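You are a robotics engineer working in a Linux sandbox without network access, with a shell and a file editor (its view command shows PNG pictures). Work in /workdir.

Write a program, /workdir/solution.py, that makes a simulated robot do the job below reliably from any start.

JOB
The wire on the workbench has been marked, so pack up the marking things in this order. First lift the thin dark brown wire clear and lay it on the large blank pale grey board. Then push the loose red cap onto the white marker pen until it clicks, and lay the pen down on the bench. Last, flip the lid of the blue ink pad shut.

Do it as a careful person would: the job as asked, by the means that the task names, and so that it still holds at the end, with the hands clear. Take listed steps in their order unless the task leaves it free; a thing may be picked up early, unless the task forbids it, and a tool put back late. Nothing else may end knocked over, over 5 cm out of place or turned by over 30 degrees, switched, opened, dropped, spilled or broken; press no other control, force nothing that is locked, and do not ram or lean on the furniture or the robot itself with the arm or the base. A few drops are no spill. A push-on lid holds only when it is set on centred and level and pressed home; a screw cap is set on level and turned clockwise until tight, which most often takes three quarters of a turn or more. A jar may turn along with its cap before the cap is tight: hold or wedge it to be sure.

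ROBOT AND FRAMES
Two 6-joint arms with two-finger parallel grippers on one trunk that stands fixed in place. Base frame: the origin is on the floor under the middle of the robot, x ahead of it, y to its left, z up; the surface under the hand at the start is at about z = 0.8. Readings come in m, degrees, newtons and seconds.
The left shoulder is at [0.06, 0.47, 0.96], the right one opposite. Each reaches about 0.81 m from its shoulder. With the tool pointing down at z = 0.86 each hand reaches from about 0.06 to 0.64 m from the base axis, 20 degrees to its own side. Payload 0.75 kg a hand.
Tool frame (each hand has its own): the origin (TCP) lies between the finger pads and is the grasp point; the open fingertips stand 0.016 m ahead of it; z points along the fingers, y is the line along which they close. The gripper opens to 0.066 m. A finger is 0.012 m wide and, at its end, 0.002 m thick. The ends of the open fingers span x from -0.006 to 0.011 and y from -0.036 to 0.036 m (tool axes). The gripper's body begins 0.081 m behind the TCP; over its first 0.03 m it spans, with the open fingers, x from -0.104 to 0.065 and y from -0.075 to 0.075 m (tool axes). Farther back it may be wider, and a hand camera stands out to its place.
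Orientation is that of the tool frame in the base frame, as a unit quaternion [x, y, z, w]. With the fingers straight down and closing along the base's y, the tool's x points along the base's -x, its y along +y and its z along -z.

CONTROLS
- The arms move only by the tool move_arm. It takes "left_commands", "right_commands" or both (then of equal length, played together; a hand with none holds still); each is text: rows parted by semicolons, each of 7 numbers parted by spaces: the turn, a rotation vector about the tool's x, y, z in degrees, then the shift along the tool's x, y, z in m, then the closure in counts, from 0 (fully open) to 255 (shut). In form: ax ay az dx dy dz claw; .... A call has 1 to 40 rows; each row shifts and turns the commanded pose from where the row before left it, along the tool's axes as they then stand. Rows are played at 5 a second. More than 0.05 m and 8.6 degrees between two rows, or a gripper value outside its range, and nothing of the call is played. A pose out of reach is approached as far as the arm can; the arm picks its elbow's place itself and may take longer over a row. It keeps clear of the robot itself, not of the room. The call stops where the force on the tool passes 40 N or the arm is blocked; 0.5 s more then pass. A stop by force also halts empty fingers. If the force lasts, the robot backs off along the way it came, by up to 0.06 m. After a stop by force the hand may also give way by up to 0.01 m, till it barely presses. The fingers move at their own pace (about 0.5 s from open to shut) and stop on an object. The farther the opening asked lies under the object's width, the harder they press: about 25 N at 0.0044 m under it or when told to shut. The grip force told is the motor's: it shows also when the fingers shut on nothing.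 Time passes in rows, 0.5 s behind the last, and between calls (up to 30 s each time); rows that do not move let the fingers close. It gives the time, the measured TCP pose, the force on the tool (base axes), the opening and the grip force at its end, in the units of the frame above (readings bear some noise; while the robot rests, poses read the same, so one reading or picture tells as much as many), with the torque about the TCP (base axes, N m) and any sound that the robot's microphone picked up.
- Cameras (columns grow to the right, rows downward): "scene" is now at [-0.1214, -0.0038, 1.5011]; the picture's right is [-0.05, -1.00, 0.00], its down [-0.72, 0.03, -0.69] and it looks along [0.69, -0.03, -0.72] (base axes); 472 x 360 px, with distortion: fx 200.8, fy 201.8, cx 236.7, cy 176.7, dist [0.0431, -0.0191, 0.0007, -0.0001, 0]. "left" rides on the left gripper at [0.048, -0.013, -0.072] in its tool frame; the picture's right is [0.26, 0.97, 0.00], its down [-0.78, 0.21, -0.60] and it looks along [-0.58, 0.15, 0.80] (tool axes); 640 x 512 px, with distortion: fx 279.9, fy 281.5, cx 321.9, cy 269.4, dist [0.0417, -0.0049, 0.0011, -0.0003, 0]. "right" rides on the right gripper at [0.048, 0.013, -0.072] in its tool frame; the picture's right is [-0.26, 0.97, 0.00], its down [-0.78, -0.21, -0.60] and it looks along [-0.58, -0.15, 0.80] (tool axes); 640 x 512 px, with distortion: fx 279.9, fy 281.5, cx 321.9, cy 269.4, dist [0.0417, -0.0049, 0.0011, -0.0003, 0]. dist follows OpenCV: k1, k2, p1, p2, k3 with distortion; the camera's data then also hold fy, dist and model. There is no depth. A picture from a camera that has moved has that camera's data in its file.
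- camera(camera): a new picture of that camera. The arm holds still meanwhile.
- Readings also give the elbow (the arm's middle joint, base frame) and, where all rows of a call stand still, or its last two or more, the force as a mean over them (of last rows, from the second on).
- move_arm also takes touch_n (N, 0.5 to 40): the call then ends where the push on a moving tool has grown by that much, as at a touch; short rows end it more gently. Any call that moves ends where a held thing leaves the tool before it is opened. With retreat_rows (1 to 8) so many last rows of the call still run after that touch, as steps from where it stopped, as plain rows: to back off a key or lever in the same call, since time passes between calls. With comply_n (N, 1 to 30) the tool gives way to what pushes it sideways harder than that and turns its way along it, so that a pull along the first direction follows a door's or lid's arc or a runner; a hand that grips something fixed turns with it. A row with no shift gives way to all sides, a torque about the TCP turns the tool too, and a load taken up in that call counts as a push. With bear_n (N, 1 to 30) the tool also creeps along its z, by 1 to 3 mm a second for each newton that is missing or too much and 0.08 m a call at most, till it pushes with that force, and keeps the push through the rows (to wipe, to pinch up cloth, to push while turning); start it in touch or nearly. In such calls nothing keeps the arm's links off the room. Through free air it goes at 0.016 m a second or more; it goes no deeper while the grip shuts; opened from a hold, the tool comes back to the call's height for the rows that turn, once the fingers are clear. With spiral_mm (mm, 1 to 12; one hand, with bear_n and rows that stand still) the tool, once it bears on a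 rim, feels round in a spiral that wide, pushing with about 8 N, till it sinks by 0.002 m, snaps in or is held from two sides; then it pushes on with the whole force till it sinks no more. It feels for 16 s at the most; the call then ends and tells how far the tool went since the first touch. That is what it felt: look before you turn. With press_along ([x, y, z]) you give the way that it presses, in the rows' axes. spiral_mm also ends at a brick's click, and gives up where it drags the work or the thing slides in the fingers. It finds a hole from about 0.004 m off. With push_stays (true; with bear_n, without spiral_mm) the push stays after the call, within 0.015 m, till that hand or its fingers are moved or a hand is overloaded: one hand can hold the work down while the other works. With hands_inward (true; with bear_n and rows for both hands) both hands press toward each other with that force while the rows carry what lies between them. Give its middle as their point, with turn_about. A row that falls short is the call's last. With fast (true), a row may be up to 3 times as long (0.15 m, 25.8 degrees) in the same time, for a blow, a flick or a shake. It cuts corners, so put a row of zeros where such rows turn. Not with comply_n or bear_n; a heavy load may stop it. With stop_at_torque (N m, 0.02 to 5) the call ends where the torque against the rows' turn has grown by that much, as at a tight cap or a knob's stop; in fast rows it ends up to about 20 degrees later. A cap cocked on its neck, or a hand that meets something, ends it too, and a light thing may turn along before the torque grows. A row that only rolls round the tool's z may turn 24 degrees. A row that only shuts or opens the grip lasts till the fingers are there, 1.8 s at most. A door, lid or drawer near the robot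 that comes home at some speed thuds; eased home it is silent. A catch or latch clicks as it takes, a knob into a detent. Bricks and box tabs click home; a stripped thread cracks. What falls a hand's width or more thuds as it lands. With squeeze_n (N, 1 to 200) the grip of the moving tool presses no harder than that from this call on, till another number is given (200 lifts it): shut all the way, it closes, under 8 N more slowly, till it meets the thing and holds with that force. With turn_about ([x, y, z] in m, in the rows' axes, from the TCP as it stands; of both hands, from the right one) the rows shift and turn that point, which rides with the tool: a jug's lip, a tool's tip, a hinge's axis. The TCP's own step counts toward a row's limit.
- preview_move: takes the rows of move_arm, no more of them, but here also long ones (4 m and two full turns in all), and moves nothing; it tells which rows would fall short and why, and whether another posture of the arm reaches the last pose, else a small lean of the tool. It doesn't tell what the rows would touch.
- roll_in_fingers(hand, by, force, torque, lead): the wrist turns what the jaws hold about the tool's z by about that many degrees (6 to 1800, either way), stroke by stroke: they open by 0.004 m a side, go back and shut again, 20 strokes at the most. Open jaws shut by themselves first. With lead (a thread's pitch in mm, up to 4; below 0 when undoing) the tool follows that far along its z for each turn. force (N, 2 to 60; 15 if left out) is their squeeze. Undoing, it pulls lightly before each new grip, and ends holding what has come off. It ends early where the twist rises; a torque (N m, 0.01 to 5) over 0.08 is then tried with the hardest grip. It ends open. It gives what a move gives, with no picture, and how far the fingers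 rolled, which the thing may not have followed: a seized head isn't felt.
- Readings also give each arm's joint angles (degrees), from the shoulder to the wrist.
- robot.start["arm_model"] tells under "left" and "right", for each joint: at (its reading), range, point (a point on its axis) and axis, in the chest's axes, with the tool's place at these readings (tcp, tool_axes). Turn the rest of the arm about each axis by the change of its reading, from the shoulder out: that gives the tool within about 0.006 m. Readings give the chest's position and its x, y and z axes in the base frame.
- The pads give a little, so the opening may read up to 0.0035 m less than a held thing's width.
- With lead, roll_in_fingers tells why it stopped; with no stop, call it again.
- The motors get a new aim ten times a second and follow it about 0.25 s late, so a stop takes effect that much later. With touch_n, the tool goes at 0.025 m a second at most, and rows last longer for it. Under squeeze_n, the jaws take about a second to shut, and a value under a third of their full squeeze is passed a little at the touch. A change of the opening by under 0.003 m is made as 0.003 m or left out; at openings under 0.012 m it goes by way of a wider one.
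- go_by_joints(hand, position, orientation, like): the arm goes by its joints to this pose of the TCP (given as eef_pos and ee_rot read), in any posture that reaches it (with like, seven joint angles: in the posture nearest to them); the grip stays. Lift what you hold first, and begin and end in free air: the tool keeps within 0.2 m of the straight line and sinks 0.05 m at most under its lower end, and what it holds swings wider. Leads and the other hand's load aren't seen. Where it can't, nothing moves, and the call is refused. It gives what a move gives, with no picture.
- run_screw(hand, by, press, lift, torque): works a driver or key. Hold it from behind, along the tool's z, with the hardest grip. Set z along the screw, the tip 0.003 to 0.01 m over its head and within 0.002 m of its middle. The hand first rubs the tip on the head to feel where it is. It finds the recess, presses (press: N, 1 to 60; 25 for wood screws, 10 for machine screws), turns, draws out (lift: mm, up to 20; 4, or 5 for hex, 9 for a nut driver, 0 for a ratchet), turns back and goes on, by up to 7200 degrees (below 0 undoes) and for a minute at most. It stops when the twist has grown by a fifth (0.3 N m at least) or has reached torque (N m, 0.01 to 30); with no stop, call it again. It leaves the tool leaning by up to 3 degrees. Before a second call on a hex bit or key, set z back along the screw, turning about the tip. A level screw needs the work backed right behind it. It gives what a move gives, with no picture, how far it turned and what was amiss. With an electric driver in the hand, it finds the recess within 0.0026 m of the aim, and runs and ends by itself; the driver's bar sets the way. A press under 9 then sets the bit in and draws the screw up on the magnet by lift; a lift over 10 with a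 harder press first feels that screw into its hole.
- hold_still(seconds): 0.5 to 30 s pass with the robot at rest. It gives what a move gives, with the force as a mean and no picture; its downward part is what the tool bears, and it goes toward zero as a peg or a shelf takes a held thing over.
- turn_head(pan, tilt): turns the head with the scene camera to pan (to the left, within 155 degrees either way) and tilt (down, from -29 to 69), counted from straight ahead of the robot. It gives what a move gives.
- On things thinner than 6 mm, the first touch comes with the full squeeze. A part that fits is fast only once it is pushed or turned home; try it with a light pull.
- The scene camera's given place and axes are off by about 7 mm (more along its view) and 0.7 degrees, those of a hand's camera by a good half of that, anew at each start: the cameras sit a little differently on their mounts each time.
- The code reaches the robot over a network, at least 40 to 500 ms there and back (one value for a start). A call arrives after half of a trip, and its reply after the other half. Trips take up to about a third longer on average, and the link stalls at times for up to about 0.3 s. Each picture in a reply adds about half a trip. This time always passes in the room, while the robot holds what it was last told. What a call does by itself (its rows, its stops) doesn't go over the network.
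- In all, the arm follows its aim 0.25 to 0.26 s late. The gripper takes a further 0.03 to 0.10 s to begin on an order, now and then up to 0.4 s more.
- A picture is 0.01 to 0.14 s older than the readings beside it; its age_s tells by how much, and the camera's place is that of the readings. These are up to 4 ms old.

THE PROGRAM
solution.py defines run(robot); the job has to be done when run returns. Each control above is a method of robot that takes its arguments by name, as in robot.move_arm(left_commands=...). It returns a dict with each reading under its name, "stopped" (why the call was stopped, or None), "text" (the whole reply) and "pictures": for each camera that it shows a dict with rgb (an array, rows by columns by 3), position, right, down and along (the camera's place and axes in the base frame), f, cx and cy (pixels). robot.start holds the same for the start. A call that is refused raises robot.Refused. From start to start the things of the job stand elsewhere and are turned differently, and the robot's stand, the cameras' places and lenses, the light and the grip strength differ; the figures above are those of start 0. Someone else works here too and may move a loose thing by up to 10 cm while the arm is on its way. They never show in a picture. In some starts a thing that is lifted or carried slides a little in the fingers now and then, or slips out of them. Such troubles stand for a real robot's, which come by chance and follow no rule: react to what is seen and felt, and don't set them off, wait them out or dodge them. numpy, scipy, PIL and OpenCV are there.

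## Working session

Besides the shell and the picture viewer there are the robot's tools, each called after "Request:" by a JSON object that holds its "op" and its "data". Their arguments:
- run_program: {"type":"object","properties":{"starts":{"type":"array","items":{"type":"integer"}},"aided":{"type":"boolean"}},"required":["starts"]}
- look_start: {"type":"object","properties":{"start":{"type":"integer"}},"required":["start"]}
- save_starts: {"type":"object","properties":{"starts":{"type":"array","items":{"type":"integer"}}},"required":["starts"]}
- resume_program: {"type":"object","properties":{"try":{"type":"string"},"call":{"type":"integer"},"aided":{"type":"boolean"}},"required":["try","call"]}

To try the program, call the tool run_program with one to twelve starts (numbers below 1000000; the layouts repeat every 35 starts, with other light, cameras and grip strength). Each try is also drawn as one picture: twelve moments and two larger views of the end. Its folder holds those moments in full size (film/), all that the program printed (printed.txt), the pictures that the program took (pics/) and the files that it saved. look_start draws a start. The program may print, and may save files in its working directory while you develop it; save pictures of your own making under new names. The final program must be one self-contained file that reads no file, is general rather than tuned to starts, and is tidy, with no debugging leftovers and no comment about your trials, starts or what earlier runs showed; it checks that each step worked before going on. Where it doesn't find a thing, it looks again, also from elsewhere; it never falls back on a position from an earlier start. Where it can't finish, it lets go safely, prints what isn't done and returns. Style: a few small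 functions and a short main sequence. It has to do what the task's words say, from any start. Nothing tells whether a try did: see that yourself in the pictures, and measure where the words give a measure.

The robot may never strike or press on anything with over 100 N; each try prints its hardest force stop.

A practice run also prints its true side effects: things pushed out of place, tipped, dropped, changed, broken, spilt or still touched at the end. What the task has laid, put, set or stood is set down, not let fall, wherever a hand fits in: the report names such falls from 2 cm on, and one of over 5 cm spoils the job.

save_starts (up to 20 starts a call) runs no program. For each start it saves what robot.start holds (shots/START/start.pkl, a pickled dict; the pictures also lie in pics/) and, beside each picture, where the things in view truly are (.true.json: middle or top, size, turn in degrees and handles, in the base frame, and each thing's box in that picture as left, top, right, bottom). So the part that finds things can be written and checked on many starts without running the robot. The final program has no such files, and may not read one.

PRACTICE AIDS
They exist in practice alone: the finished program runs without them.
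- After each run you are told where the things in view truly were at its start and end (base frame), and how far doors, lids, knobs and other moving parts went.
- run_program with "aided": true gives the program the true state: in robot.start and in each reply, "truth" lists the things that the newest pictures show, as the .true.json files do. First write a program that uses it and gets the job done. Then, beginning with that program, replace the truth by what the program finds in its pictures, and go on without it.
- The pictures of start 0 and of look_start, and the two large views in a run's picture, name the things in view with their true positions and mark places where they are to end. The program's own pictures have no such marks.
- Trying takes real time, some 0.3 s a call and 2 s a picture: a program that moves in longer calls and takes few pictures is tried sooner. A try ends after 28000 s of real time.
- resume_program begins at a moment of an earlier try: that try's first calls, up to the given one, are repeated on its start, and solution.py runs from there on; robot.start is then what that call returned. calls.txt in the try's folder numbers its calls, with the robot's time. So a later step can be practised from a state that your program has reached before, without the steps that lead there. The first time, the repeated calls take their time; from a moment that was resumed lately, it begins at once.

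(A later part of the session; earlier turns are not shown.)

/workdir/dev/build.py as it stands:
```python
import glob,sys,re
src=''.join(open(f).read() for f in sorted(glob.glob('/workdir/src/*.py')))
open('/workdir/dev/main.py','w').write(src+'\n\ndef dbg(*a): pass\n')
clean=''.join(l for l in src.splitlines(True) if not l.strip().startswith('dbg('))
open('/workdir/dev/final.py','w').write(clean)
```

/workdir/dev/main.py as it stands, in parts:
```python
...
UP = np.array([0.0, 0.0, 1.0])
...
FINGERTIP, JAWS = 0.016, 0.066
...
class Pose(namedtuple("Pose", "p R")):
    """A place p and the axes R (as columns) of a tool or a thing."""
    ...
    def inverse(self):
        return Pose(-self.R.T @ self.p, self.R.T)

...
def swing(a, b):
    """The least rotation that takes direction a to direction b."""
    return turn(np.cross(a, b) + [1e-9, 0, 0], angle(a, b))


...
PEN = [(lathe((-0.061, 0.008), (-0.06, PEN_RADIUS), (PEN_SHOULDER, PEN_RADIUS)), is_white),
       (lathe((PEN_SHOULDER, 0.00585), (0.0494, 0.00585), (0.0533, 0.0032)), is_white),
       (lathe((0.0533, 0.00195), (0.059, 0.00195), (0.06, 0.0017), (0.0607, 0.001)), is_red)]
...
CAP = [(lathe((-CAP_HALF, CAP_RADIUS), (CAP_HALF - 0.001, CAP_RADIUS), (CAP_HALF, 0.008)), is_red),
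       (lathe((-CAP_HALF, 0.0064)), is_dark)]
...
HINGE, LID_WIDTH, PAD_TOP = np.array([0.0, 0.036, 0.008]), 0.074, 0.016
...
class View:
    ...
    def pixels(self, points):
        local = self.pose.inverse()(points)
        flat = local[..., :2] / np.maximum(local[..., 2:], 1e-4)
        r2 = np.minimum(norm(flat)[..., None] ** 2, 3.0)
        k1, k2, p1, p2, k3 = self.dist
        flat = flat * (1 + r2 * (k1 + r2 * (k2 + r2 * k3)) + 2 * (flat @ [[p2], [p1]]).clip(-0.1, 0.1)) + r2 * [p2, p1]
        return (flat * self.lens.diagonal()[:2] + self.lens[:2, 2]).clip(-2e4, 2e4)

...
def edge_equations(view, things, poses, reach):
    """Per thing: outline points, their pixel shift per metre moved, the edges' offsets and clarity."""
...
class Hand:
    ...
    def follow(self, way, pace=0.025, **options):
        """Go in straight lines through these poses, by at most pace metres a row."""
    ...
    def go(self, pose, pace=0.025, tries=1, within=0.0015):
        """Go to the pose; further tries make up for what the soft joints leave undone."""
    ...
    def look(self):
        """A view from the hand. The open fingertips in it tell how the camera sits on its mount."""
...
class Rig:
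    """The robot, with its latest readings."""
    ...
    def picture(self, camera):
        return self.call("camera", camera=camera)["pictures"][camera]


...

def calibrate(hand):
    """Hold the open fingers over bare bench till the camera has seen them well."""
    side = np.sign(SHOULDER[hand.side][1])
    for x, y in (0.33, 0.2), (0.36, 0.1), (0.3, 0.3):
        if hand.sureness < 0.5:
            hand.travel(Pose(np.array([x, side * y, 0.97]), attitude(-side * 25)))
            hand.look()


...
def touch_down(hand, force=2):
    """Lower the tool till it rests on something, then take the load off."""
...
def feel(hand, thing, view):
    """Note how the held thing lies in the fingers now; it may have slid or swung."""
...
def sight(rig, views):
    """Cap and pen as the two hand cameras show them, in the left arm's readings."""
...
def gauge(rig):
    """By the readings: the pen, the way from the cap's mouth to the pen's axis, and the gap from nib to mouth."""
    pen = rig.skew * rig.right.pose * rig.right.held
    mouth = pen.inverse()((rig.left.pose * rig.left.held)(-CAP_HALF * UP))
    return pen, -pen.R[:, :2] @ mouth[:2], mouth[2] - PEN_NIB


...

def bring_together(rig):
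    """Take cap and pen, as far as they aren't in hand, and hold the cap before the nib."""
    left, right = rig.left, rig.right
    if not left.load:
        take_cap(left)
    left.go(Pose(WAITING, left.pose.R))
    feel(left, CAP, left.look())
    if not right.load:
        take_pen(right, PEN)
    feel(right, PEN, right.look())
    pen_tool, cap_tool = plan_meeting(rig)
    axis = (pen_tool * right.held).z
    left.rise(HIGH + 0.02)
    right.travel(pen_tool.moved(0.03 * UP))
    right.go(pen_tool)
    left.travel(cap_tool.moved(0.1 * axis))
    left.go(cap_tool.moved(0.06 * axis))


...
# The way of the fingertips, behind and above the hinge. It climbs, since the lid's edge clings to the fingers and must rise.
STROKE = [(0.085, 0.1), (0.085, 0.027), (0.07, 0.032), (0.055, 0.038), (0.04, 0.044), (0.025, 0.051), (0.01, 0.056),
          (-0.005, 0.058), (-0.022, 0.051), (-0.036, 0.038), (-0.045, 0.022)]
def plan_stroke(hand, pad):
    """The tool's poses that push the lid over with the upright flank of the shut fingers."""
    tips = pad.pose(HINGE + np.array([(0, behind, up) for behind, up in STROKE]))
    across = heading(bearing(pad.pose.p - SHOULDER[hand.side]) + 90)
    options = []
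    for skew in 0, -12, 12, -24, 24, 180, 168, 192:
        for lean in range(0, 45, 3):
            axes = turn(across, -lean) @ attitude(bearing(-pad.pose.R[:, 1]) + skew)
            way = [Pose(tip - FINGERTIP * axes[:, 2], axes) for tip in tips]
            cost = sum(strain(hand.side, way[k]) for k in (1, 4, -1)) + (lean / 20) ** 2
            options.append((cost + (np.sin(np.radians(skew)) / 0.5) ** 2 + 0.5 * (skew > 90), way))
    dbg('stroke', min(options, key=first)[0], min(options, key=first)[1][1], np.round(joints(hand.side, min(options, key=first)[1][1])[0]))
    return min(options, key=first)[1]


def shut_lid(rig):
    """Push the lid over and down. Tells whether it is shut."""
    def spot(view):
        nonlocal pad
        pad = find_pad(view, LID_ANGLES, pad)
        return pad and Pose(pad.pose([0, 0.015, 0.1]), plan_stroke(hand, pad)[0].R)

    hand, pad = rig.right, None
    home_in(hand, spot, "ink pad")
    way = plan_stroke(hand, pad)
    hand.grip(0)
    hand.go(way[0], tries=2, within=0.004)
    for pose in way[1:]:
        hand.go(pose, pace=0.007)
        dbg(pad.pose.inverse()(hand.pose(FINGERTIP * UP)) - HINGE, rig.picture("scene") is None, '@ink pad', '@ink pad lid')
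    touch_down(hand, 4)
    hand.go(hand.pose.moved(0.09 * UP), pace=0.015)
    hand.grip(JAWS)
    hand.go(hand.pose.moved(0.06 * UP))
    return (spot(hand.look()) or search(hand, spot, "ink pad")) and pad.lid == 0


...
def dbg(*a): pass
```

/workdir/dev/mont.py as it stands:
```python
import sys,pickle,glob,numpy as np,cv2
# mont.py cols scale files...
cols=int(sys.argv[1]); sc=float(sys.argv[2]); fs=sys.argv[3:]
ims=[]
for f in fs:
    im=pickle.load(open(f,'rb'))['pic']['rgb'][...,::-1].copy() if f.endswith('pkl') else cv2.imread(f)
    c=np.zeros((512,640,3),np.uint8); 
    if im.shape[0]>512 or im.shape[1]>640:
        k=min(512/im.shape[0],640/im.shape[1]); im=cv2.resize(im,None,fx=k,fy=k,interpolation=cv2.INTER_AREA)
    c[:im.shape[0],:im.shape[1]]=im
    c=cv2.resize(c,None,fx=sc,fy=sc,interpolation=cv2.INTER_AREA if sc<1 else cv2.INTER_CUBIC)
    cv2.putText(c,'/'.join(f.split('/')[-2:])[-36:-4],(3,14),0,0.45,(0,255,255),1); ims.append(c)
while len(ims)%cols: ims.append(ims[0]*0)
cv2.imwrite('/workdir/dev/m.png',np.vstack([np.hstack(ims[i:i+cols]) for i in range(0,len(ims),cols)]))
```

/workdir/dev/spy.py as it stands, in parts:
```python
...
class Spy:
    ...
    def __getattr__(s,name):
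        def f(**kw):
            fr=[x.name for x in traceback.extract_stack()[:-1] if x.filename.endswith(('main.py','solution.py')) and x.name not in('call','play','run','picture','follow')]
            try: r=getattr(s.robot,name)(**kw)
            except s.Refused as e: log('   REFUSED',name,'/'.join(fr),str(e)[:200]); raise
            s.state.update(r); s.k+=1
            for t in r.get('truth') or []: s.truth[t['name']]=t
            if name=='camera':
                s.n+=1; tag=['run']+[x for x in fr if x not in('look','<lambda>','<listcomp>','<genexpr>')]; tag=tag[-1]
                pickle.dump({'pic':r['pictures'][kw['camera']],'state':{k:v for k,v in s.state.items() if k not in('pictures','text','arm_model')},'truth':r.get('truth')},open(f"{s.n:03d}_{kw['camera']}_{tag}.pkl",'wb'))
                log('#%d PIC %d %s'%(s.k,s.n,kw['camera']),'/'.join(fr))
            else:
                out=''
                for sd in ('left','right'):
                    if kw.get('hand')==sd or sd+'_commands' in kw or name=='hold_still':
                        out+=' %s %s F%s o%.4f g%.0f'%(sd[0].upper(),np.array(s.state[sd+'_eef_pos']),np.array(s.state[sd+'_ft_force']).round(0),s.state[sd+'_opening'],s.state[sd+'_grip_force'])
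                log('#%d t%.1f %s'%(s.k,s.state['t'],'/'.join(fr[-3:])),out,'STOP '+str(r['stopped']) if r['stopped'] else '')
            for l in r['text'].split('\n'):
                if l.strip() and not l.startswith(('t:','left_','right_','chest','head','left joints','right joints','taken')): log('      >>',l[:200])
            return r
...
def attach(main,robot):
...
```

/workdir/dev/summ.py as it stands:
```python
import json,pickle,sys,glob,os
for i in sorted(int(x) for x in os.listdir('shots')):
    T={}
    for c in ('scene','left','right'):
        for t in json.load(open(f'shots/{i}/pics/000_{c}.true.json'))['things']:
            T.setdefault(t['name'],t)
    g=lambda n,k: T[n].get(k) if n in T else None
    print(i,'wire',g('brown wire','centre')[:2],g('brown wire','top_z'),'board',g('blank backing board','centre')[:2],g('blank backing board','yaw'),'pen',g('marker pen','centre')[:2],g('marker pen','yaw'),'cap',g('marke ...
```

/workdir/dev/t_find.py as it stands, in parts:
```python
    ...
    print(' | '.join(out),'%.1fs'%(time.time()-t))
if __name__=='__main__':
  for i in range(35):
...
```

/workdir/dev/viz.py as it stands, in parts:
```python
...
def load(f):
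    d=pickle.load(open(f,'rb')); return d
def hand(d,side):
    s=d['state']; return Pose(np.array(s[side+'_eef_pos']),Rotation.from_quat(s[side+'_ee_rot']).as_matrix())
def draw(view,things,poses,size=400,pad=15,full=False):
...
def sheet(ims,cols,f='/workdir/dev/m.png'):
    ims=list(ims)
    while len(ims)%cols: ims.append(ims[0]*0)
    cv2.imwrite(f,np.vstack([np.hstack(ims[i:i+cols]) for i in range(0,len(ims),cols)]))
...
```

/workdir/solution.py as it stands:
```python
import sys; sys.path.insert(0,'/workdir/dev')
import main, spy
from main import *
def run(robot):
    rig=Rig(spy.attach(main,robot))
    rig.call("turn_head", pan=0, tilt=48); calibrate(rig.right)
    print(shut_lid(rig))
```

```bash
cd /workdir/runs; for r in 015_start1 015_start9; do grep -B2 -A12 "heard" $r/log.txt | cut -c1-200; done; grep -i "heard\|thud" 014_start1/log.txt
```

```text
#36 t34.8 shut_lid/touch_down/press  R [ 0.5535 -0.2724  0.8471] F[5. 1. 6.] o0.0000 g26 
#37 t36.6 shut_lid/touch_down/press  R [ 0.5545 -0.2722  0.8333] F[1. 2. 9.] o0.0000 g26 
      >> heard: thud
#38 t38.3 shut_lid/touch_down/press  R [ 0.5546 -0.2721  0.833 ] F[ 2.  1. 10.] o0.0000 g26 
#39 t39.1 shut_lid/touch_down/go  R [ 0.5546 -0.2721  0.833 ] F[-0. -0.  8.] o0.0000 g26 
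#40 t40.8 shut_lid/go  R [ 0.5487 -0.2744  0.8953] F[-1. -0. -9.] o0.0000 g26 
#41 t42.0 shut_lid/grip  R [ 0.5488 -0.2754  0.8963] F[ 0. -0. -8.] o0.0660 g0 
#42 t43.1 shut_lid/go  R [ 0.5484 -0.2751  0.9549] F[-1. -2. -8.] o0.0660 g0 
#43 PIC 15 right shut_lid/look
    * find_pad 0.9625 [p[ 0.5549 -0.266   0.8   ] z[0. 0. 1.]] -30.0000 0 {'centre': [0.552, -0.266, 0.807], 'yaw': -32.0, 'tilt': 0} {'centre': [0.552, -0.266, 0.814], 'now': -0.0}
    * stroke 0.9903 [p[ 0.6108 -0.1631  0.8502] z[ 0.286  0.118 -0.951]] [ 30.  52.   0.  48.  -3.  62. 151.]
    * [ 0.0004 -0.0451  0.022 ] False {'centre': [0.488, -0.234, 0.807], 'yaw': 110.0, 'tilt': 0} {'centre': [0.485, -0.235, 0.824], 'now': 15.8}
#38 t40.1 shut_lid/touch_down/press  R [ 0.4956 -0.225   0.8331] F[3. 2. 6.] o0.0000 g20 
      >> heard: thud
#39 t42.0 shut_lid/touch_down/press  R [ 0.4958 -0.2251  0.8326] F[2. 2. 8.] o0.0000 g21 
#40 t42.9 shut_lid/touch_down/go  R [ 0.4958 -0.2251  0.8327] F[1. 1. 5.] o0.0000 g22 
#41 t44.8 shut_lid/go  R [ 0.4916 -0.2281  0.8985] F[-1. -0. -9.] o0.0000 g22 
#42 t46.1 shut_lid/grip  R [ 0.4921 -0.2282  0.9008] F[ 7.  4. -6.] o0.0660 g0 
#43 t47.4 shut_lid/go  R [ 0.4911 -0.2289  0.9593] F[-0.  0. -8.] o0.0660 g0 
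#44 PIC 16 right shut_lid/look
    * find_pad 0.9256 [p[ 0.4821 -0.2275  0.8   ] z[0. 0. 1.]] 108.0000 0 {'centre': [0.486, -0.235, 0.807], 'yaw': 110.0, 'tilt': 0} {'centre': [0.486, -0.235, 0.814], 'now': -0.0}
    * stroke 0.0000 [p[ 0.367  -0.2649  0.851 ] z[ 0.  0. -1.]] [ 34.  14.   0. 114.   0.  52.  16.]
      >> heard: snap
    * push 8 -26.2000 heard: snap
```

```bash
cd /workdir; python3 - <<'E'
p='src/h_lid.py'; s=open(p).read()
s=s.replace('''    hand.go(way[0], tries=2, within=0.004)
    for pose in way[1:]:
        hand.go(pose, pace=0.007)
        dbg(pad.pose.inverse()(hand.pose(FINGERTIP * UP)) - HINGE, rig.picture("scene") is None, '@ink pad', '@ink pad lid')
    touch_down(hand, 4)
''','''    hand.go(way[0], tries=2, within=0.004)
    hand.follow(way[1:3], pace=0.012)
    dbg('tip', pad.pose.inverse()(hand.pose(FINGERTIP * UP)) - HINGE)
    for pose in way[3:]:
        hand.go(pose, pace=0.007)
        dbg('tip', pad.pose.inverse()(hand.pose(FINGERTIP * UP)) - HINGE)
    touch_down(hand, 3)
''')
s=s.replace("[(0.085, 0.1), (0.085, 0.027), (0.07, 0.032), (0.055, 0.038),","[(0.08, 0.1), (0.08, 0.031), (0.055, 0.038),").replace("for k in (1, 4, -1)","for k in (1, 3, -1)")
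open(p,'w').write(s)
open('solution.py','w').write('''import sys; sys.path.insert(0,'/workdir/dev')
import main, spy
def run(robot):
    main.run(spy.attach(main,robot))
''')
open('dev/full.py','w').write(open('solution.py').read())
open('dev/summ.py','w').write('''import sys,re,glob
for r in sorted(sum([glob.glob('/workdir/runs/'+a+'*') for a in sys.argv[1:]],[]),key=lambda r:(r.split('_')[0],int(r.split('start')[1].split('_')[0]))):
    L=open(r+'/log.txt').read().splitlines(); n=lambda k: sum(k in l for l in L)
    last=lambda k,i: next((l.split()[i] for l in L[::-1] if k in l),'-')
    print(r.split('/')[-1],'homes w%d c%d p%d l%d'%tuple(n('* home_in '+k) for k in ('wire','cap','pen','ink')),'margin',[l.split()[2] for l in L if '* laid 0' in l or '* laid -' in l],
      'sights',n('* line_up'),'slide',n('* slide_on'),'push',[l.split()[2]+'/'+l.split()[3] for l in L if '* push' in l],'layp',n('* laid pen'),'strokes',n('shut_lid/grip')//2)
    for i,l in enumerate(L):
        if 'STOP' in l or 'REFUSED' in l or ('>>' in l and 'snap' not in l and not ('thud' in l and 'shut_lid' in L[i-1])):
            print('     ',(re.sub(r'\\s+',' ',L[i-1])[:60]+' ' if '>>' in l else '')+re.sub(r'\\s+',' ',l)[:190])
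''')
E
python3 dev/build.py
```

```text
(no output)
```

Request:
{"op": "run_program", "data": {"starts": [37,45,50,51,60,63]}}

```text
start 37: the program ran to its end; ended at 193 s after 146 calls; force stops 0; side effects: none; picture: runs/016_start37/film.png
truly, at the start (base frame, m): brown wire middle [0.575, 0.018, 0.804]; blank backing board middle [0.527, 0.292, 0.801], turned 42.0 degrees; marker pen middle [0.349, -0.13, 0.809], turned -90.0 degrees; ink pad lid middle [0.513, -0.09, 0.84], turned to 110.1 degrees (shut 0.0, open 179.0); marker cap middle [0.38, 0.0, 0.82], turned -90.0 degrees; ink pad middle [0.564, -0.108, 0.807], turned 71.0 degrees; staple gun lever middle [0.432, -0.418, 0.811], turned to -0.0 degrees (shut 0.0, open 26.0); staple gun middle [0.476, -0.416, 0.811], turned -73.0 degrees
truly, at the end (base frame, m): brown wire middle [0.522, 0.233, 0.808]; blank backing board middle [0.516, 0.291, 0.801], turned 42.0 degrees; marker pen middle [0.374, -0.131, 0.809], turned -91.0 degrees; ink pad lid middle [0.564, -0.107, 0.814], turned to -0.0 degrees (shut 0.0, open 179.0); staple gun lever middle [0.432, -0.418, 0.811], turned to -0.0 degrees (shut 0.0, open 26.0); packing tape roll middle [0.461, -0.588, 0.799], turned -90.0 degrees; staple gun middle [0.476, -0.416, 0.811], turned -73.0 degrees; magazine catch middle [0.506, -0.479, 0.811], turned to -0.0 degrees (shut 0.0, open 28.0); board offcut middle [0.469, -0.543, 0.776], turned -90.0 degrees; staple magazine middle [0.512, -0.436, 0.811], slid to 0.0003 (shut 0.0, open 0.09); board offcut middle [0.543, -0.433, 0.801], turned -90.0 degrees; foam board strip middle [0.472, -0.76, 0.782], turned -37.0 degrees; foam board strip middle [0.513, -0.723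, 0.777], turned -37.0 degrees; foam board strip middle [0.507, -0.739, 0.782], turned -37.0 degrees; mug middle [0.154, -0.774, 0.745], turned 175.0 degrees; staple box middle [0.613, -0.568, 0.789], turned 179.0 degrees
truly, parts that move: ink pad lid turns from 0 (shut) to 179 (open) degrees: 110.1 at the start, -0 to 110.1 on the way, -0 at the end; staple gun lever turns from 0 (shut) to 26 (open) degrees: -0 at the start, -0 to -0 on the way, -0 at the end; magazine catch turns from 0 (shut) to 28 (open) degrees: -0 at the start, -0 to -0 on the way, -0 at the end; staple magazine slides from 0 (shut) to 90 (open) mm: 0.3 at the start, 0.3 to 0.3 on the way, 0.3 at the end

start 45: the program ran to its end; ended at 249 s after 197 calls; force stops 0; side effects: none; picture: runs/016_start45/film.png
truly, at the start (base frame, m): brown wire middle [0.574, -0.032, 0.803]; blank backing board middle [0.486, 0.28, 0.801], turned 109.0 degrees; marker pen middle [0.349, -0.18, 0.809], turned -90.0 degrees; ink pad lid middle [0.452, -0.14, 0.84], turned to 110.1 degrees (shut 0.0, open 179.0); marker cap middle [0.38, -0.05, 0.82], turned -90.0 degrees; ink pad middle [0.504, -0.124, 0.807], turned 107.0 degrees; staple gun middle [0.476, -0.466, 0.811], turned -73.0 degrees; staple gun lever middle [0.432, -0.468, 0.811], turned to -0.0 degrees (shut 0.0, open 26.0); magazine catch middle [0.506, -0.529, 0.811], turned to -0.0 degrees (shut 0.0, open 28.0)
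truly, at the end (base frame, m): brown wire middle [0.479, 0.294, 0.806]; blank backing board middle [0.493, 0.282, 0.801], turned 108.0 degrees; marker pen middle [0.36, -0.184, 0.809], turned -90.0 degrees; ink pad lid middle [0.505, -0.123, 0.814], turned to -0.0 degrees (shut 0.0, open 179.0); staple gun lever middle [0.432, -0.468, 0.811], turned to -0.0 degrees (shut 0.0, open 26.0); staple gun middle [0.476, -0.466, 0.811], turned -73.0 degrees; magazine catch middle [0.506, -0.529, 0.811], turned to -0.0 degrees (shut 0.0, open 28.0); staple magazine middle [0.512, -0.486, 0.811], slid to 0.0003 (shut 0.0, open 0.09); packing tape roll middle [0.461, -0.638, 0.799], turned -90.0 degrees; board offcut middle [0.469, -0.593, 0.776], turned -90.0 degrees; board offcut middle [0.543, -0.483, 0.801], turned -90.0 degrees; marker cap middle [0.306, -0.184, 0.809], turned 90.0 degrees; board offcut middle [0.137, -0.695, 0.701], turned -90.0 degrees; staple box middle [0.613, -0.618, 0.789], turned 179.0 degrees; foam board strip middle [0.513, -0.773, 0.777], turned -37.0 degrees; foam board strip middle [0.472, -0.81, 0.782], turned -37.0 degrees
truly, parts that move: ink pad lid turns from 0 (shut) to 179 (open) degrees: 110.1 at the start, -0 to 110.1 on the way, -0 at the end; staple gun lever turns from 0 (shut) to 26 (open) degrees: -0 at the start, -0 to -0 on the way, -0 at the end; magazine catch turns from 0 (shut) to 28 (open) degrees: -0 at the start, -0 to -0 on the way, -0 at the end; staple magazine slides from 0 (shut) to 90 (open) mm: 0.3 at the start, 0.3 to 0.3 on the way, 0.3 at the end

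start 50: the program ran to its end; ended at 219 s after 147 calls; force stops 0; side effects: none; picture: runs/016_start50/film.png
truly, at the start (base frame, m): brown wire middle [0.524, 0.018, 0.803]; blank backing board middle [0.444, 0.322, 0.801], turned -143.0 degrees; marker pen middle [0.299, -0.13, 0.809], turned -90.0 degrees; ink pad lid middle [0.39, -0.104, 0.84], turned to 110.1 degrees (shut 0.0, open 179.0); marker cap middle [0.33, 0.0, 0.82], turned -90.0 degrees; ink pad middle [0.444, -0.104, 0.807], turned 90.0 degrees; staple gun middle [0.426, -0.416, 0.811], turned -73.0 degrees; staple gun lever middle [0.382, -0.418, 0.811], turned to -0.0 degrees (shut 0.0, open 26.0); magazine catch middle [0.456, -0.479, 0.811], turned to -0.0 degrees (shut 0.0, open 28.0)
truly, at the end (base frame, m): brown wire middle [0.427, 0.322, 0.806]; blank backing board middle [0.436, 0.33, 0.801], turned -143.0 degrees; marker pen middle [0.294, -0.131, 0.809], turned -90.0 degrees; ink pad lid middle [0.447, -0.103, 0.814], turned to -0.0 degrees (shut 0.0, open 179.0); staple gun lever middle [0.382, -0.418, 0.811], turned to -0.0 degrees (shut 0.0, open 26.0); packing tape roll middle [0.411, -0.588, 0.799], turned -90.0 degrees; staple gun middle [0.426, -0.416, 0.811], turned -73.0 degrees; magazine catch middle [0.456, -0.479, 0.811], turned to -0.0 degrees (shut 0.0, open 28.0); board offcut middle [0.419, -0.543, 0.776], turned -90.0 degrees; staple magazine middle [0.462, -0.436, 0.811], slid to 0.0003 (shut 0.0, open 0.09); board offcut middle [0.493, -0.433, 0.801], turned -90.0 degrees; staple box middle [0.563, -0.568, 0.789], turned 179.0 degrees; foam board strip middle [0.463, -0.723, 0.777], turned -37.0 degrees; foam board strip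 middle [0.422, -0.76, 0.782], turned -37.0 degrees; foam board strip middle [0.457, -0.739, 0.782], turned -37.0 degrees; foam board strip middle [0.443, -0.758, 0.777], turned -37.0 degrees
truly, parts that move: ink pad lid turns from 0 (shut) to 179 (open) degrees: 110.1 at the start, -0 to 110.1 on the way, -0 at the end; staple gun lever turns from 0 (shut) to 26 (open) degrees: -0 at the start, -0 to -0 on the way, -0 at the end; magazine catch turns from 0 (shut) to 28 (open) degrees: -0 at the start, -0 to -0 on the way, -0 at the end; staple magazine slides from 0 (shut) to 90 (open) mm: 0.3 at the start, 0.3 to 0.3 on the way, 0.3 at the end

start 51: the program crashed; ended at 368 s after 306 calls; force stops 0; side effects: marker was pushed out of place; marker is still touched; marker/cap is still touched; marker does not stay where it was left; marker/cap does not stay where it was left; picture: runs/016_start51/film.png
truly, at the start (base frame, m): brown wire middle [0.524, -0.032, 0.803]; blank backing board middle [0.418, 0.343, 0.801], turned -1.0 degrees; marker pen middle [0.299, -0.18, 0.809], turned -90.0 degrees; ink pad lid middle [0.359, -0.336, 0.84], turned to 110.1 degrees (shut 0.0, open 179.0); marker cap middle [0.33, -0.05, 0.82], turned -90.0 degrees; ink pad middle [0.402, -0.302, 0.807], turned 128.0 degrees; staple gun middle [0.426, -0.466, 0.811], turned -73.0 degrees; staple gun lever middle [0.382, -0.468, 0.811], turned to -0.0 degrees (shut 0.0, open 26.0); magazine catch middle [0.456, -0.529, 0.811], turned to -0.0 degrees (shut 0.0, open 28.0); board offcut middle [0.419, -0.593, 0.776], turned -90.0 degrees; packing tape roll middle [0.411, -0.638, 0.799], turned -90.0 degrees; moulding chip middle [0.458,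 -0.625, 0.777], turned -90.0 degrees
truly, at the end (base frame, m): brown wire middle [0.398, 0.356, 0.806]; blank backing board middle [0.418, 0.343, 0.801], turned -1.0 degrees; marker pen middle [0.381, 0.025, 0.921], turned 106.0 degrees; ink pad lid middle [0.359, -0.336, 0.84], turned to 110.1 degrees (shut 0.0, open 179.0); marker cap middle [0.397, 0.04, 0.947], turned 26.0 degrees; ink pad middle [0.402, -0.302, 0.807], turned 128.0 degrees
truly, parts that move: ink pad lid turns from 0 (shut) to 179 (open) degrees: 110.1 at the start, 110.1 to 110.1 on the way, 110.1 at the end; staple gun lever turns from 0 (shut) to 26 (open) degrees: -0 at the start, -0 to -0 on the way, -0 at the end; magazine catch turns from 0 (shut) to 28 (open) degrees: -0 at the start, -0 to -0 on the way, -0 at the end; staple magazine slides from 0 (shut) to 90 (open) mm: 0.3 at the start, 0.3 to 0.3 on the way, 0.3 at the end
The wire is not in the fingers; trying again.
Traceback (most recent call last):
  File "solution.py", line 4, in run
    main.run(spy.attach(main,robot))
    ~~~~~~~~^^^^^^^^^^^^^^^^^^^^^^^^
  File "/workdir/dev/main.py", line 1170, in run
    attempt(todo[0][0], rig)
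    ~~~~~~~^^^^^^^^^^^^^^^^^
  File "/workdir/dev/main.py", line 1143, in attempt
    if step(rig):
       ~~~~^^^^^
  File "/workdir/dev/main.py", line 1042, in cap_pen
    done = line_up(rig) and slide_on(rig) and push_home(rig)
           ~~~~~~~^^^^^
  File "/workdir/dev/main.py", line 978, in line_up
    sight(rig, [rig.left.look(), rig.right.look()])
    ~~~~~^^^^^^^^^^^^^^^^^^^^^^^^^^^^^^^^^^^^^^^^^^
  File "/workdir/dev/main.py", line 916, in sight
    score, pen = best_fit(views[0], PEN, nib_guesses(views[0], rig.skew * pen_read), slack=(0.015, 5.0))
                 ~~~~~~~~^^^^^^^^^^^^^^^^^^^^^^^^^^^^^^^^^^^^^^^^^^^^^^^^^^^^^^^^^^^^^^^^^^^^^^^^^^^^^^^
  File "/workdir/dev/main.py", line 456, in best_fit
    return max(map(tried, guesses), key=first)
  File "/workdir/dev/main.py", line 452, in tried
    (pose,), share = fit([view], [thing], [guess], **options)
                     ~~~^^^^^^^^^^^^^^^^^^^^^^^^^^^^^^^^^^^^^
  File "/workdir/dev/main.py", line 290, in fit
    for t, rows in enumerate(edge_equations(view, things, state, reach)):
                             ~~~~~~~~~~~~~~^^^^^^^^^^^^^^^^^^^^^^^^^^^^
  File "/workdir/dev/main.py", line 264, in edge_equations
    points, outward = outline(view, part, pose)
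                      ~~~~~~~^^^^^^^^^^^^^^^^^^
  File "/workdir/dev/main.py", line 233, in outline
    share = ((at - run[side]) / norm(sides)[side])[:, None]
                                ~~~~~~~~~~~^^^^^^
IndexError: index 1 is out of bounds for axis 0 with size 1

start 60: the program ran to its end; ended at 227 s after 154 calls; force stops 0; side effects: none; picture: runs/016_start60/film.png
truly, at the start (base frame, m): brown wire middle [0.524, -0.032, 0.803]; blank backing board middle [0.531, 0.279, 0.801], turned -30.0 degrees; marker pen middle [0.299, -0.18, 0.809], turned -90.0 degrees; ink pad lid middle [0.492, -0.141, 0.84], turned to 110.1 degrees (shut 0.0, open 179.0); marker cap middle [0.33, -0.05, 0.82], turned -90.0 degrees; staple gun middle [0.426, -0.466, 0.811], turned -73.0 degrees; staple gun lever middle [0.382, -0.468, 0.811], turned to -0.0 degrees (shut 0.0, open 26.0); ink pad middle [0.439, -0.154, 0.807], turned -76.0 degrees; staple magazine middle [0.462, -0.486, 0.811], slid to 0.0003 (shut 0.0, open 0.09); board offcut middle [0.493, -0.483, 0.801], turned -90.0 degrees; magazine catch middle [0.456, -0.529, 0.811], turned to -0.0 degrees (shut 0.0, open 28.0); board offcut middle [0.419, -0.593, 0.776], turned -90.0 degrees; packing tape roll middle [0.411, -0.638, 0.799], turned -90.0 degrees; moulding chip middle [0.458, -0.625, 0.777], turned -90.0 degrees; staple box middle [0.563, -0.618, 0.789], turned 179.0 degrees; moulding length middle [0.665, -0.549, 0.782], turned -1.0 degrees
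truly, at the end (base frame, m): brown wire middle [0.548, 0.257, 0.806]; blank backing board middle [0.529, 0.279, 0.801], turned -30.0 degrees; marker pen middle [0.321, -0.182, 0.809], turned 90.0 degrees; ink pad lid middle [0.43, -0.16, 0.814], turned to -0.0 degrees (shut 0.0, open 179.0); staple gun lever middle [0.382, -0.468, 0.811], turned to -0.0 degrees (shut 0.0, open 26.0); staple gun middle [0.426, -0.466, 0.811], turned -73.0 degrees; magazine catch middle [0.456, -0.529, 0.811], turned to -0.0 degrees (shut 0.0, open 28.0); staple magazine middle [0.462, -0.486, 0.811], slid to 0.0003 (shut 0.0, open 0.09); packing tape roll middle [0.411, -0.638, 0.799], turned -90.0 degrees; board offcut middle [0.419, -0.593, 0.776], turned -90.0 degrees; board offcut middle [0.493, -0.483, 0.801], turned -90.0 degrees; staple box middle [0.563, -0.618, 0.789], turned 179.0 degrees; marker cap middle [0.267, -0.181, 0.809], turned 90.0 degrees; foam board strip middle [0.463, -0.773, 0.777], turned -37.0 degrees; foam board strip middle [0.457, -0.789, 0.782], turned -37.0 degrees; foam board strip middle [0.422, -0.81, 0.782], turned -37.0 degrees
truly, parts that move: ink pad lid turns from 0 (shut) to 179 (open) degrees: 110.1 at the start, -0 to 110.1 on the way, -0 at the end; staple gun lever turns from 0 (shut) to 26 (open) degrees: -0 at the start, -0 to -0 on the way, -0 at the end; staple magazine slides from 0 (shut) to 90 (open) mm: 0.3 at the start, 0.3 to 0.3 on the way, 0.3 at the end; magazine catch turns from 0 (shut) to 28 (open) degrees: -0 at the start, -0 to -0 on the way, -0 at the end

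start 63: the program ran to its end; ended at 450 s after 306 calls; force stops 0; side effects: none; picture: runs/016_start63/film.png
truly, at the start (base frame, m): brown wire middle [0.524, -0.032, 0.803]; blank backing board middle [0.613, 0.284, 0.801], turned -117.0 degrees; marker pen middle [0.299, -0.18, 0.809], turned -90.0 degrees; ink pad lid middle [0.534, -0.268, 0.84], turned to 110.1 degrees (shut 0.0, open 179.0); marker cap middle [0.33, -0.05, 0.82], turned -90.0 degrees; ink pad middle [0.512, -0.218, 0.807], turned -157.0 degrees; staple gun middle [0.426, -0.466, 0.811], turned -73.0 degrees; staple gun lever middle [0.382, -0.468, 0.811], turned to -0.0 degrees (shut 0.0, open 26.0)
truly, at the end (base frame, m): brown wire middle [0.606, 0.271, 0.806]; blank backing board middle [0.607, 0.29, 0.801], turned -117.0 degrees; marker pen middle [0.322, -0.177, 0.809], turned -90.0 degrees; ink pad lid middle [0.512, -0.219, 0.814], turned to -0.0 degrees (shut 0.0, open 179.0); staple gun lever middle [0.382, -0.468, 0.811], turned to -0.0 degrees (shut 0.0, open 26.0); staple gun middle [0.426, -0.466, 0.811], turned -73.0 degrees; magazine catch middle [0.456, -0.529, 0.811], turned to -0.0 degrees (shut 0.0, open 28.0); staple magazine middle [0.462, -0.486, 0.811], slid to 0.0003 (shut 0.0, open 0.09); packing tape roll middle [0.411, -0.638, 0.799], turned -90.0 degrees; board offcut middle [0.419, -0.593, 0.776], turned -90.0 degrees; board offcut middle [0.493, -0.483, 0.801], turned -90.0 degrees; marker cap middle [0.268, -0.177, 0.809], turned 90.0 degrees; staple box middle [0.563, -0.618, 0.789], turned 179.0 degrees; foam board strip middle [0.463, -0.773, 0.777], turned -37.0 degrees; foam board strip middle [0.457, -0.789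, 0.782], turned -37.0 degrees; ink pad middle [0.512, -0.219, 0.807], turned -156.0 degrees
truly, parts that move: ink pad lid turns from 0 (shut) to 179 (open) degrees: 110.1 at the start, -0 to 110.1 on the way, -0 at the end; staple gun lever turns from 0 (shut) to 26 (open) degrees: -0 at the start, -0 to -0 on the way, -0 at the end; magazine catch turns from 0 (shut) to 28 (open) degrees: -0 at the start, -0 to -0 on the way, -0 at the end; staple magazine slides from 0 (shut) to 90 (open) mm: 0.3 at the start, 0.3 to 0.3 on the way, 0.3 at the end
```

```bash
cd /workdir; python3 dev/summ.py 016
```

```text
016_start37 homes w2 c2 p2 l2 margin ['0.0133'] sights 3 slide 3 push ['8/-25.8000', '12/-29.4000'] layp 1 strokes 1
      #144 t189.1 attempt/shut_lid/go R [ 0.5527 -0.108 0.9727] F[  >> right hand out of reach, approached as far as the arm can: row 3 (row 3: the arm is stretched; short by 0.004 m and 0.0 degrees)
016_start45 homes w2 c2 p2 l2 margin ['0.0550'] sights 9 slide 11 push ['8/-29.3000', '12/-31.6000'] layp 1 strokes 1
016_start50 homes w2 c2 p2 l3 margin ['0.0330'] sights 4 slide 3 push ['8/-25.1000'] layp 1 strokes 1
016_start51 homes w4 c2 p2 l0 margin ['0.0520'] sights 26 slide 24 push [] layp 0 strokes 0
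      #24 t33.8 attempt/move_wire/take_wire L [ 0.496 -0.0125 0.853 ] F[ 4. -6. 1.] o0.0000 g26 STOP stopped in row 8 (left hand): the held thing left the tool; the commanded pose is now the measu
      #24 t33.8 attempt/move_wire/take_wire L [ 0.496 -0.0125 0.85  >> stopped in row 8 (left hand): the held thing left the tool; the commanded pose is now the measured one
016_start60 homes w2 c2 p2 l3 margin ['0.0291'] sights 4 slide 3 push ['8/-26.0000'] layp 1 strokes 1
016_start63 homes w12 c2 p2 l2 margin ['-0.0089', '-0.0101', '0.0052', '0.0035', '0.0463'] sights 5 slide 3 push ['8/-25.7000', '12/-27.0000'] layp 1 strokes 1
      #111 t168.7 travel/rise/go L [0.5978 0.2395 0.9647] F[-12. 9  >> left hand out of reach, approached as far as the arm can: row 5 (row 5: the arm is stretched; short by 0.023 m and 0.0 degrees)
```

```bash
cd /workdir/runs/016_start51; grep "feel\|meeting\|both\|line_up \[\|slide_on \[\|left only\|mount\|PIC.*line_up" log.txt | cut -c1-170 | sed -n '1,75p' | grep -v "PIC.*right"
```

```text
    * mount right [[0.5429]] [ 0.0021  0.0034 -0.0008]
    * mount left [[0.5144]] [-0.0056 -0.0052  0.0086]
    * feel left 0.8679 [p[-0.0004  0.001   0.0045] z[-0.211  0.091 -0.973]] [p[0.0021 0.0006 0.0004] z[-0.205  0.018 -0.979]]
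    * feel right 1.1403 [p[0.003 0.    0.007] z[-1.     0.     0.014]] [p[ 0.002  -0.0014  0.0062] z[-1.     0.009  0.007]]
    * meeting 2.3770 [p[0.4279 0.0251 0.9341] z[ 0.053  0.902 -0.428]] [p[0.4181 0.0531 0.9781] z[ 0.444 -0.405 -0.799]] [  41.   34.    0.   87.   86.   40. -124.] [51. 
#98 PIC 22 left attempt/cap_pen/line_up/look
    * feel left 0.8667 [p[0.0021 0.0006 0.0004] z[-0.205  0.018 -0.979]] [p[ 0.0017 -0.0002  0.0019] z[-0.196  0.011 -0.98 ]]
    * feel right 0.7911 [p[ 0.002  -0.0014  0.0062] z[-1.     0.009  0.007]] [p[ 0.0062 -0.0003  0.0056] z[-0.999  0.027 -0.04 ]]
    * left only 0.7565 [p[ 0.0112  0.0002 -0.1355] z[-0.004 -0.057  0.998]]
    * both [[0.66, 0.54], [0.42, 0.44]] [p[ 0.0108  0.0015 -0.135 ] z[-0.001 -0.079  0.997]]
    * line_up [-3.8 12.5  1.5] 53.8000 tilt 4.5471
#101 PIC 24 left attempt/cap_pen/line_up/look
    * feel left 0.8209 [p[ 0.0017 -0.0002  0.0019] z[-0.197  0.009 -0.98 ]] [p[ 0.0007 -0.0006  0.0005] z[-0.197  0.012 -0.98 ]]
    * feel right 0.7757 [p[ 0.0033 -0.0004  0.0078] z[-1.     0.026 -0.001]] [p[ 0.0057 -0.0003  0.0059] z[-0.999  0.026 -0.037]]
    * left only 0.6604 [p[-0.0055 -0.0056 -0.0998] z[ 0.021 -0.006  1.   ]]
    * both [[0.63, 0.49], [0.32, 0.51]] [p[-0.0056 -0.005  -0.0983] z[ 0.022 -0.     1.   ]]
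    * line_up [-5.9 -2.2  1.1] 17.4000 tilt 1.2695
#104 PIC 26 left attempt/cap_pen/line_up/look
    * feel left 0.8340 [p[ 0.0006 -0.0005  0.0006] z[-0.201  0.011 -0.98 ]] [p[ 0.001  -0.0007  0.0002] z[-0.201  0.014 -0.98 ]]
    * feel right 0.7883 [p[ 0.0057 -0.0003  0.006 ] z[-0.999  0.025 -0.029]] [p[ 0.0068 -0.0005  0.0055] z[-0.999  0.026 -0.047]]
    * left only 0.7001 [p[-0.0001 -0.0008 -0.1066] z[-0.002  0.004  1.   ]]
    * both [[0.64, 0.5], [0.51, 0.48]] [p[-0.0004 -0.0002 -0.1042] z[-0.     0.016  1.   ]]
    * line_up [ 1.  -0.7 -0.2] 23.2000 tilt 0.9287
#109 PIC 28 left attempt/cap_pen/line_up/look
    * feel left 0.8013 [p[ 0.0009 -0.0007  0.0003] z[-0.205  0.013 -0.979]] [p[ 0.0012 -0.0006  0.0004] z[-0.2    0.015 -0.98 ]]
    * feel right 0.7640 [p[ 0.0044 -0.0005  0.0067] z[-1.     0.024 -0.018]] [p[ 0.0065 -0.0007  0.0059] z[-0.999  0.025 -0.044]]
    * left only 0.5696 [p[ 0.0011 -0.0024 -0.089 ] z[-0.001  0.     1.   ]]
    * both [[0.61, 0.38], [0.3, 0.53]] [p[ 0.0011 -0.0021 -0.0882] z[-0.003  0.003  1.   ]]
    * line_up [-1.5  1.4  0.3] 7.2000 tilt 0.2428
#119 PIC 30 left attempt/cap_pen/line_up/look
    * feel left 0.7686 [p[ 0.0011 -0.0006  0.0005] z[-0.204  0.015 -0.979]] [p[ 0.0008 -0.0007  0.0006] z[-0.197  0.014 -0.98 ]]
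    * feel right 0.7953 [p[ 0.0064 -0.0007  0.006 ] z[-0.999  0.024 -0.038]] [p[ 0.0074 -0.0007  0.0055] z[-0.998  0.026 -0.053]]
    * left only 0.5788 [p[-0.0002  0.0004 -0.0896] z[ 0.009 -0.017  1.   ]]
    * both [[0.6, 0.39], [0.25, 0.55]] [p[-0.0003  0.0003 -0.0882] z[0.011 0.002 1.   ]]
    * line_up [ 0.5  0.3 -0.1] 7.2000 tilt 0.6558
    * slide_on [-0. -1. -0.] -4.8000
    * slide_on [-1.3 -0.4  0.2] -8.1000
    * slide_on [-1.  -0.2  0.2] -9.1000
    * slide_on [-0.5 -0.2  0.1] -8.8000
#134 PIC 32 left attempt/cap_pen/line_up/look
    * feel left 0.7686 [p[ 0.0007 -0.0006  0.0008] z[-0.202  0.015 -0.979]] [p[ 0.001  -0.0005  0.0004] z[-0.2    0.015 -0.98 ]]
    * feel right 0.7790 [p[ 0.007  -0.0007  0.0055] z[-0.999  0.025 -0.049]] [p[ 0.0077 -0.0003  0.0055] z[-0.998  0.026 -0.063]]
    * left only 0.6191 [p[-0.006  -0.0009 -0.0955] z[ 0.039 -0.006  0.999]]
    * both [[0.57, 0.44], [0.22, 0.56]] [p[-0.0061  0.0001 -0.0939] z[ 0.039 -0.006  0.999]]
    * line_up [-1.4 -2.9  0.1] 13.0000 tilt 2.2694
#144 PIC 34 left attempt/cap_pen/line_up/look
    * feel left 0.7779 [p[ 0.001  -0.0005  0.0005] z[-0.201  0.013 -0.98 ]] [p[ 0.0009 -0.0006  0.0004] z[-0.2    0.015 -0.98 ]]
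    * feel right 0.7810 [p[ 0.0072 -0.0003  0.0057] z[-0.999  0.023 -0.047]] [p[ 0.0079 -0.0007  0.0053] z[-0.998  0.024 -0.057]]
    * left only 0.5463 [p[-0.0016  0.0005 -0.0902] z[ 0.025 -0.02   0.999]]
    * both [[0.57, 0.35], [0.31, 0.56]] [p[-0.0017  0.0012 -0.0884] z[ 0.024 -0.008  1.   ]]
    * line_up [ 0.6 -0.2 -0.1] 7.4000 tilt 1.4620
    * slide_on [-0.1  0.6  0. ] -6.1000
    * slide_on [-0.1 -0.1  0. ] -9.1000
    * slide_on [ 0.1  0.  -0. ] -8.9000
    * slide_on [-0.1 -0.1  0. ] -9.3000
#155 PIC 36 left attempt/cap_pen/line_up/look
    * feel left 0.8013 [p[ 0.0008 -0.0006  0.0005] z[-0.2    0.015 -0.98 ]] [p[ 0.0013 -0.0004 -0.0004] z[-0.198  0.016 -0.98 ]]
    * feel right 0.7810 [p[ 0.0075 -0.0007  0.0054] z[-0.998  0.023 -0.052]] [p[ 0.008  -0.0004  0.005 ] z[-0.998  0.025 -0.063]]
    * left only 0.6167 [p[-0.0056 -0.0008 -0.0937] z[ 0.042 -0.013  0.999]]
    * both [[0.6, 0.39], [0.34, 0.54]] [p[-0.0058  0.0006 -0.091 ] z[ 0.048 -0.004  0.999]]
    * line_up [-0.4 -2.4 -0.1] 10.2000 tilt 2.7442
#165 PIC 38 left attempt/cap_pen/line_up/look
    * feel left 0.8169 [p[ 0.0012 -0.0004 -0.0004] z[-0.197  0.015 -0.98 ]] [p[ 0.0011 -0.0008  0.0006] z[-0.2    0.016 -0.98 ]]
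    * feel right 0.8075 [p[ 0.0078 -0.0004  0.0049] z[-0.998  0.023 -0.056]] [p[ 0.0082 -0.0007  0.0053] z[-0.998  0.024 -0.058]]
    * left only 0.5749 [p[ 0.0017 -0.0002 -0.093 ] z[ 0.014 -0.014  1.   ]]
    * both [[0.6, 0.42], [0.34, 0.52]] [p[ 0.0015 -0.0003 -0.0919] z[0.016 0.    1.   ]]
```

```bash
cd /workdir; cat >> dev/spy.py <<'E'
    
_attach=attach
def attach(main,robot):
    s=_attach(main,robot); init=main.Rig.__init__
    def new(self,r): init(self,r); s.rig=self
    main.Rig.__init__=new
    return s
def rigstate(s):
    r=s.__dict__.get('rig')
    return r and {'skew':tuple(r.skew),'place':r.pen_place and tuple(r.pen_place),**{h.side:dict(mount=tuple(h.mount),held=tuple(h.held),load=h.load,claw=h.claw) for h in (r.left,r.right)}}
E
sed -i "s/pickle.dump({'pic':/pickle.dump({'rig':rigstate(s),'call':s.k,'pic':/" dev/spy.py; python3 dev/mont.py 2 1 runs/016_start51/030* runs/016_start51/031* runs/016_start51/021*  runs/016_start45/$(ls runs/016_start45 | grep right_line | sed -n 3p)
```

```text
(no output)
```

View /workdir/dev/m.png

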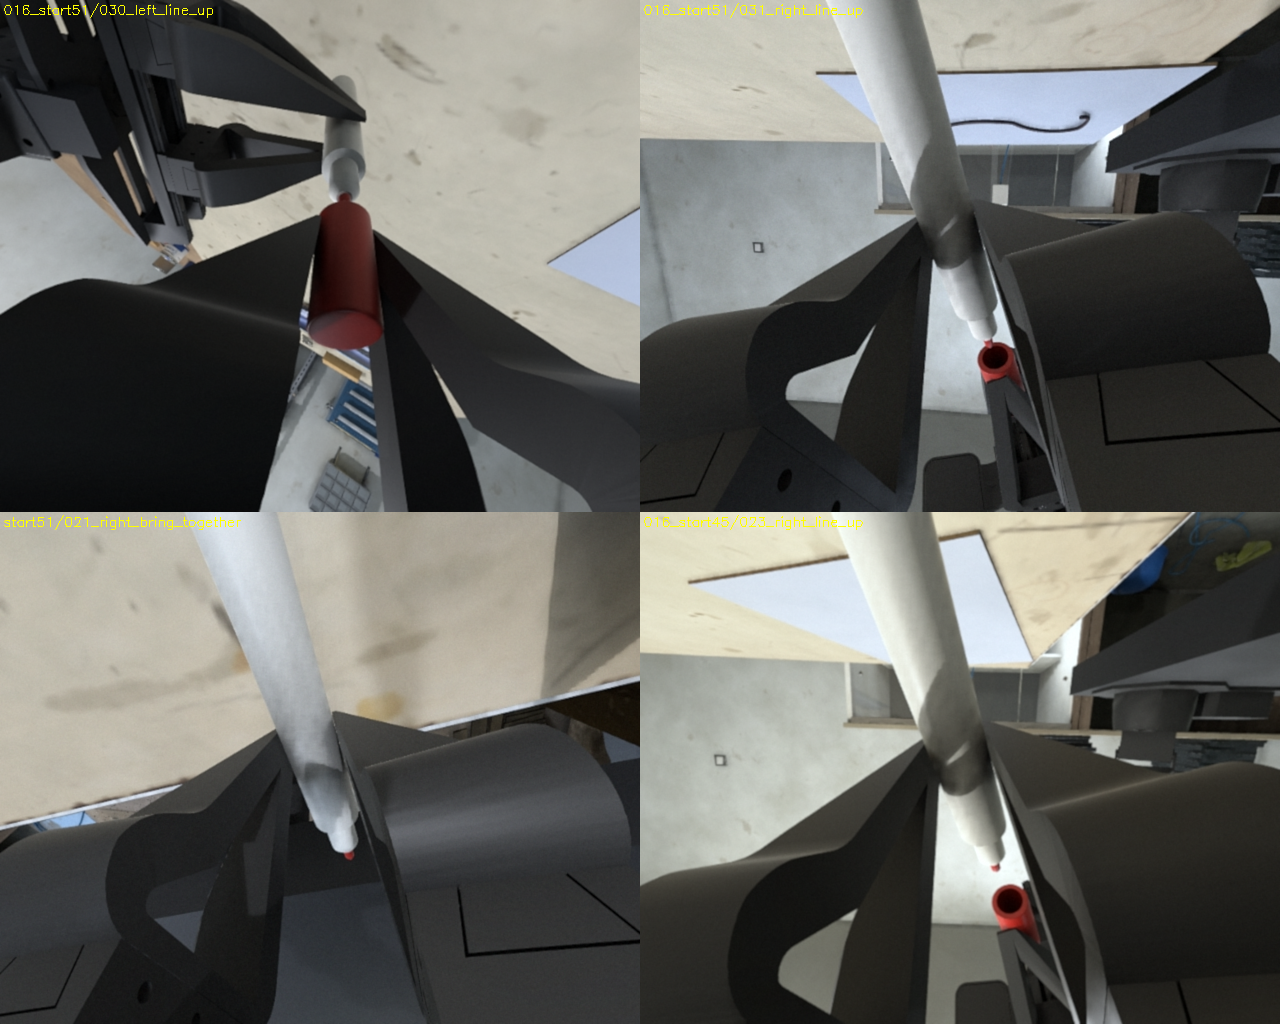

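```bash
cd /workdir/dev; cat > replay.py <<'E'
from viz import *; import glob,sys,time
class FakeRig(Rig):
    def __init__(s):
        class Rb: start={}
        Rig.__init__(s,Rb); s.pics={}
    def feed(s,f):
        d=load(f); s.state.update(d['state']); s.pics[f.split('/')[-1].split('_')[1]]=d['pic']; return d
    def picture(s,c): return s.pics[c]
def replay(run,upto=99):
    rig=FakeRig(); L,R=rig.left,rig.right; fs=sorted(glob.glob(f'/workdir/runs/{run}/*.pkl')); k=0
    for f in fs:
        n=f.split('/')[-1]; hand=L if '_left_' in n else R
        if 'calibrate' in n: rig.feed(f); hand.look()
        if 'bring_together' in n:
            rig.feed(f)
            if hand is L: L.held=Pose(np.array([0,0,.004]),swing(UP,[-.22,0,-.97])); feel(L,CAP,L.look())
            else: R.held=Pose(np.array([.003,0,.007]),swing(UP,[-1,0,0])); feel(R,PEN,R.look())
        if 'line_up' in n:
            rig.feed(f)
            if hand is R:
                views=[L.look(),R.look()]; out=sight(rig,views); k+=1
                yield n,rig,views,out
                if k>=upto: return
if __name__=='__main__':
    ims=[]; want=eval(sys.argv[2])
    for k,(n,rig,views,(cap,pen,sh)) in enumerate(replay(sys.argv[1],max(want)+1)):
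        if k in want:
            print(n,sh.round(2).tolist(),(1000*rig.left.pose.R.T@gauge(rig)[1]).round(1),round(1000*gauge(rig)[2],1),views[1].bench)
            ims+=[draw(views[0],[CAP,PEN],[cap,pen],size=520)]
            v=views[1]; c=v.pixels(pen(.055*UP)); kk=520/150; A=np.array([[kk,0,260-kk*c[0]],[0,kk,260-kk*c[1]]])
            im=cv2.warpAffine(v.rgb[...,::-1].clip(0,255).astype(np.uint8),A,(520,520),flags=cv2.INTER_CUBIC)
            for rows in edge_equations(v,[CAP,PEN],[cap,pen],2):
                for r in rows:
                    u=A@np.r_[v.pixels(r[:3]),1]; cv2.circle(im,(int(round(u[0])),int(round(u[1]))),2,(0,200,0) if abs(r[6])<1 and r[7]>.15 else (255,0,255),-1)
            ims.append(im)
    sheet(ims,int(sys.argv[3]) if len(sys.argv)>3 else 2)
E
python3 replay.py 016_start51 "[2,4]"
```

```text
027_right_line_up.pkl [[0.64, 0.5], [0.49, 0.49]] [ 1.  -0.7 -0.2] 23.3 [179.3152 178.1706 166.8514]
031_right_line_up.pkl [[0.6, 0.41], [0.29, 0.56]] [ 0.6  0.3 -0.1] 7.2 [198.9782 197.5393 185.1244]
```

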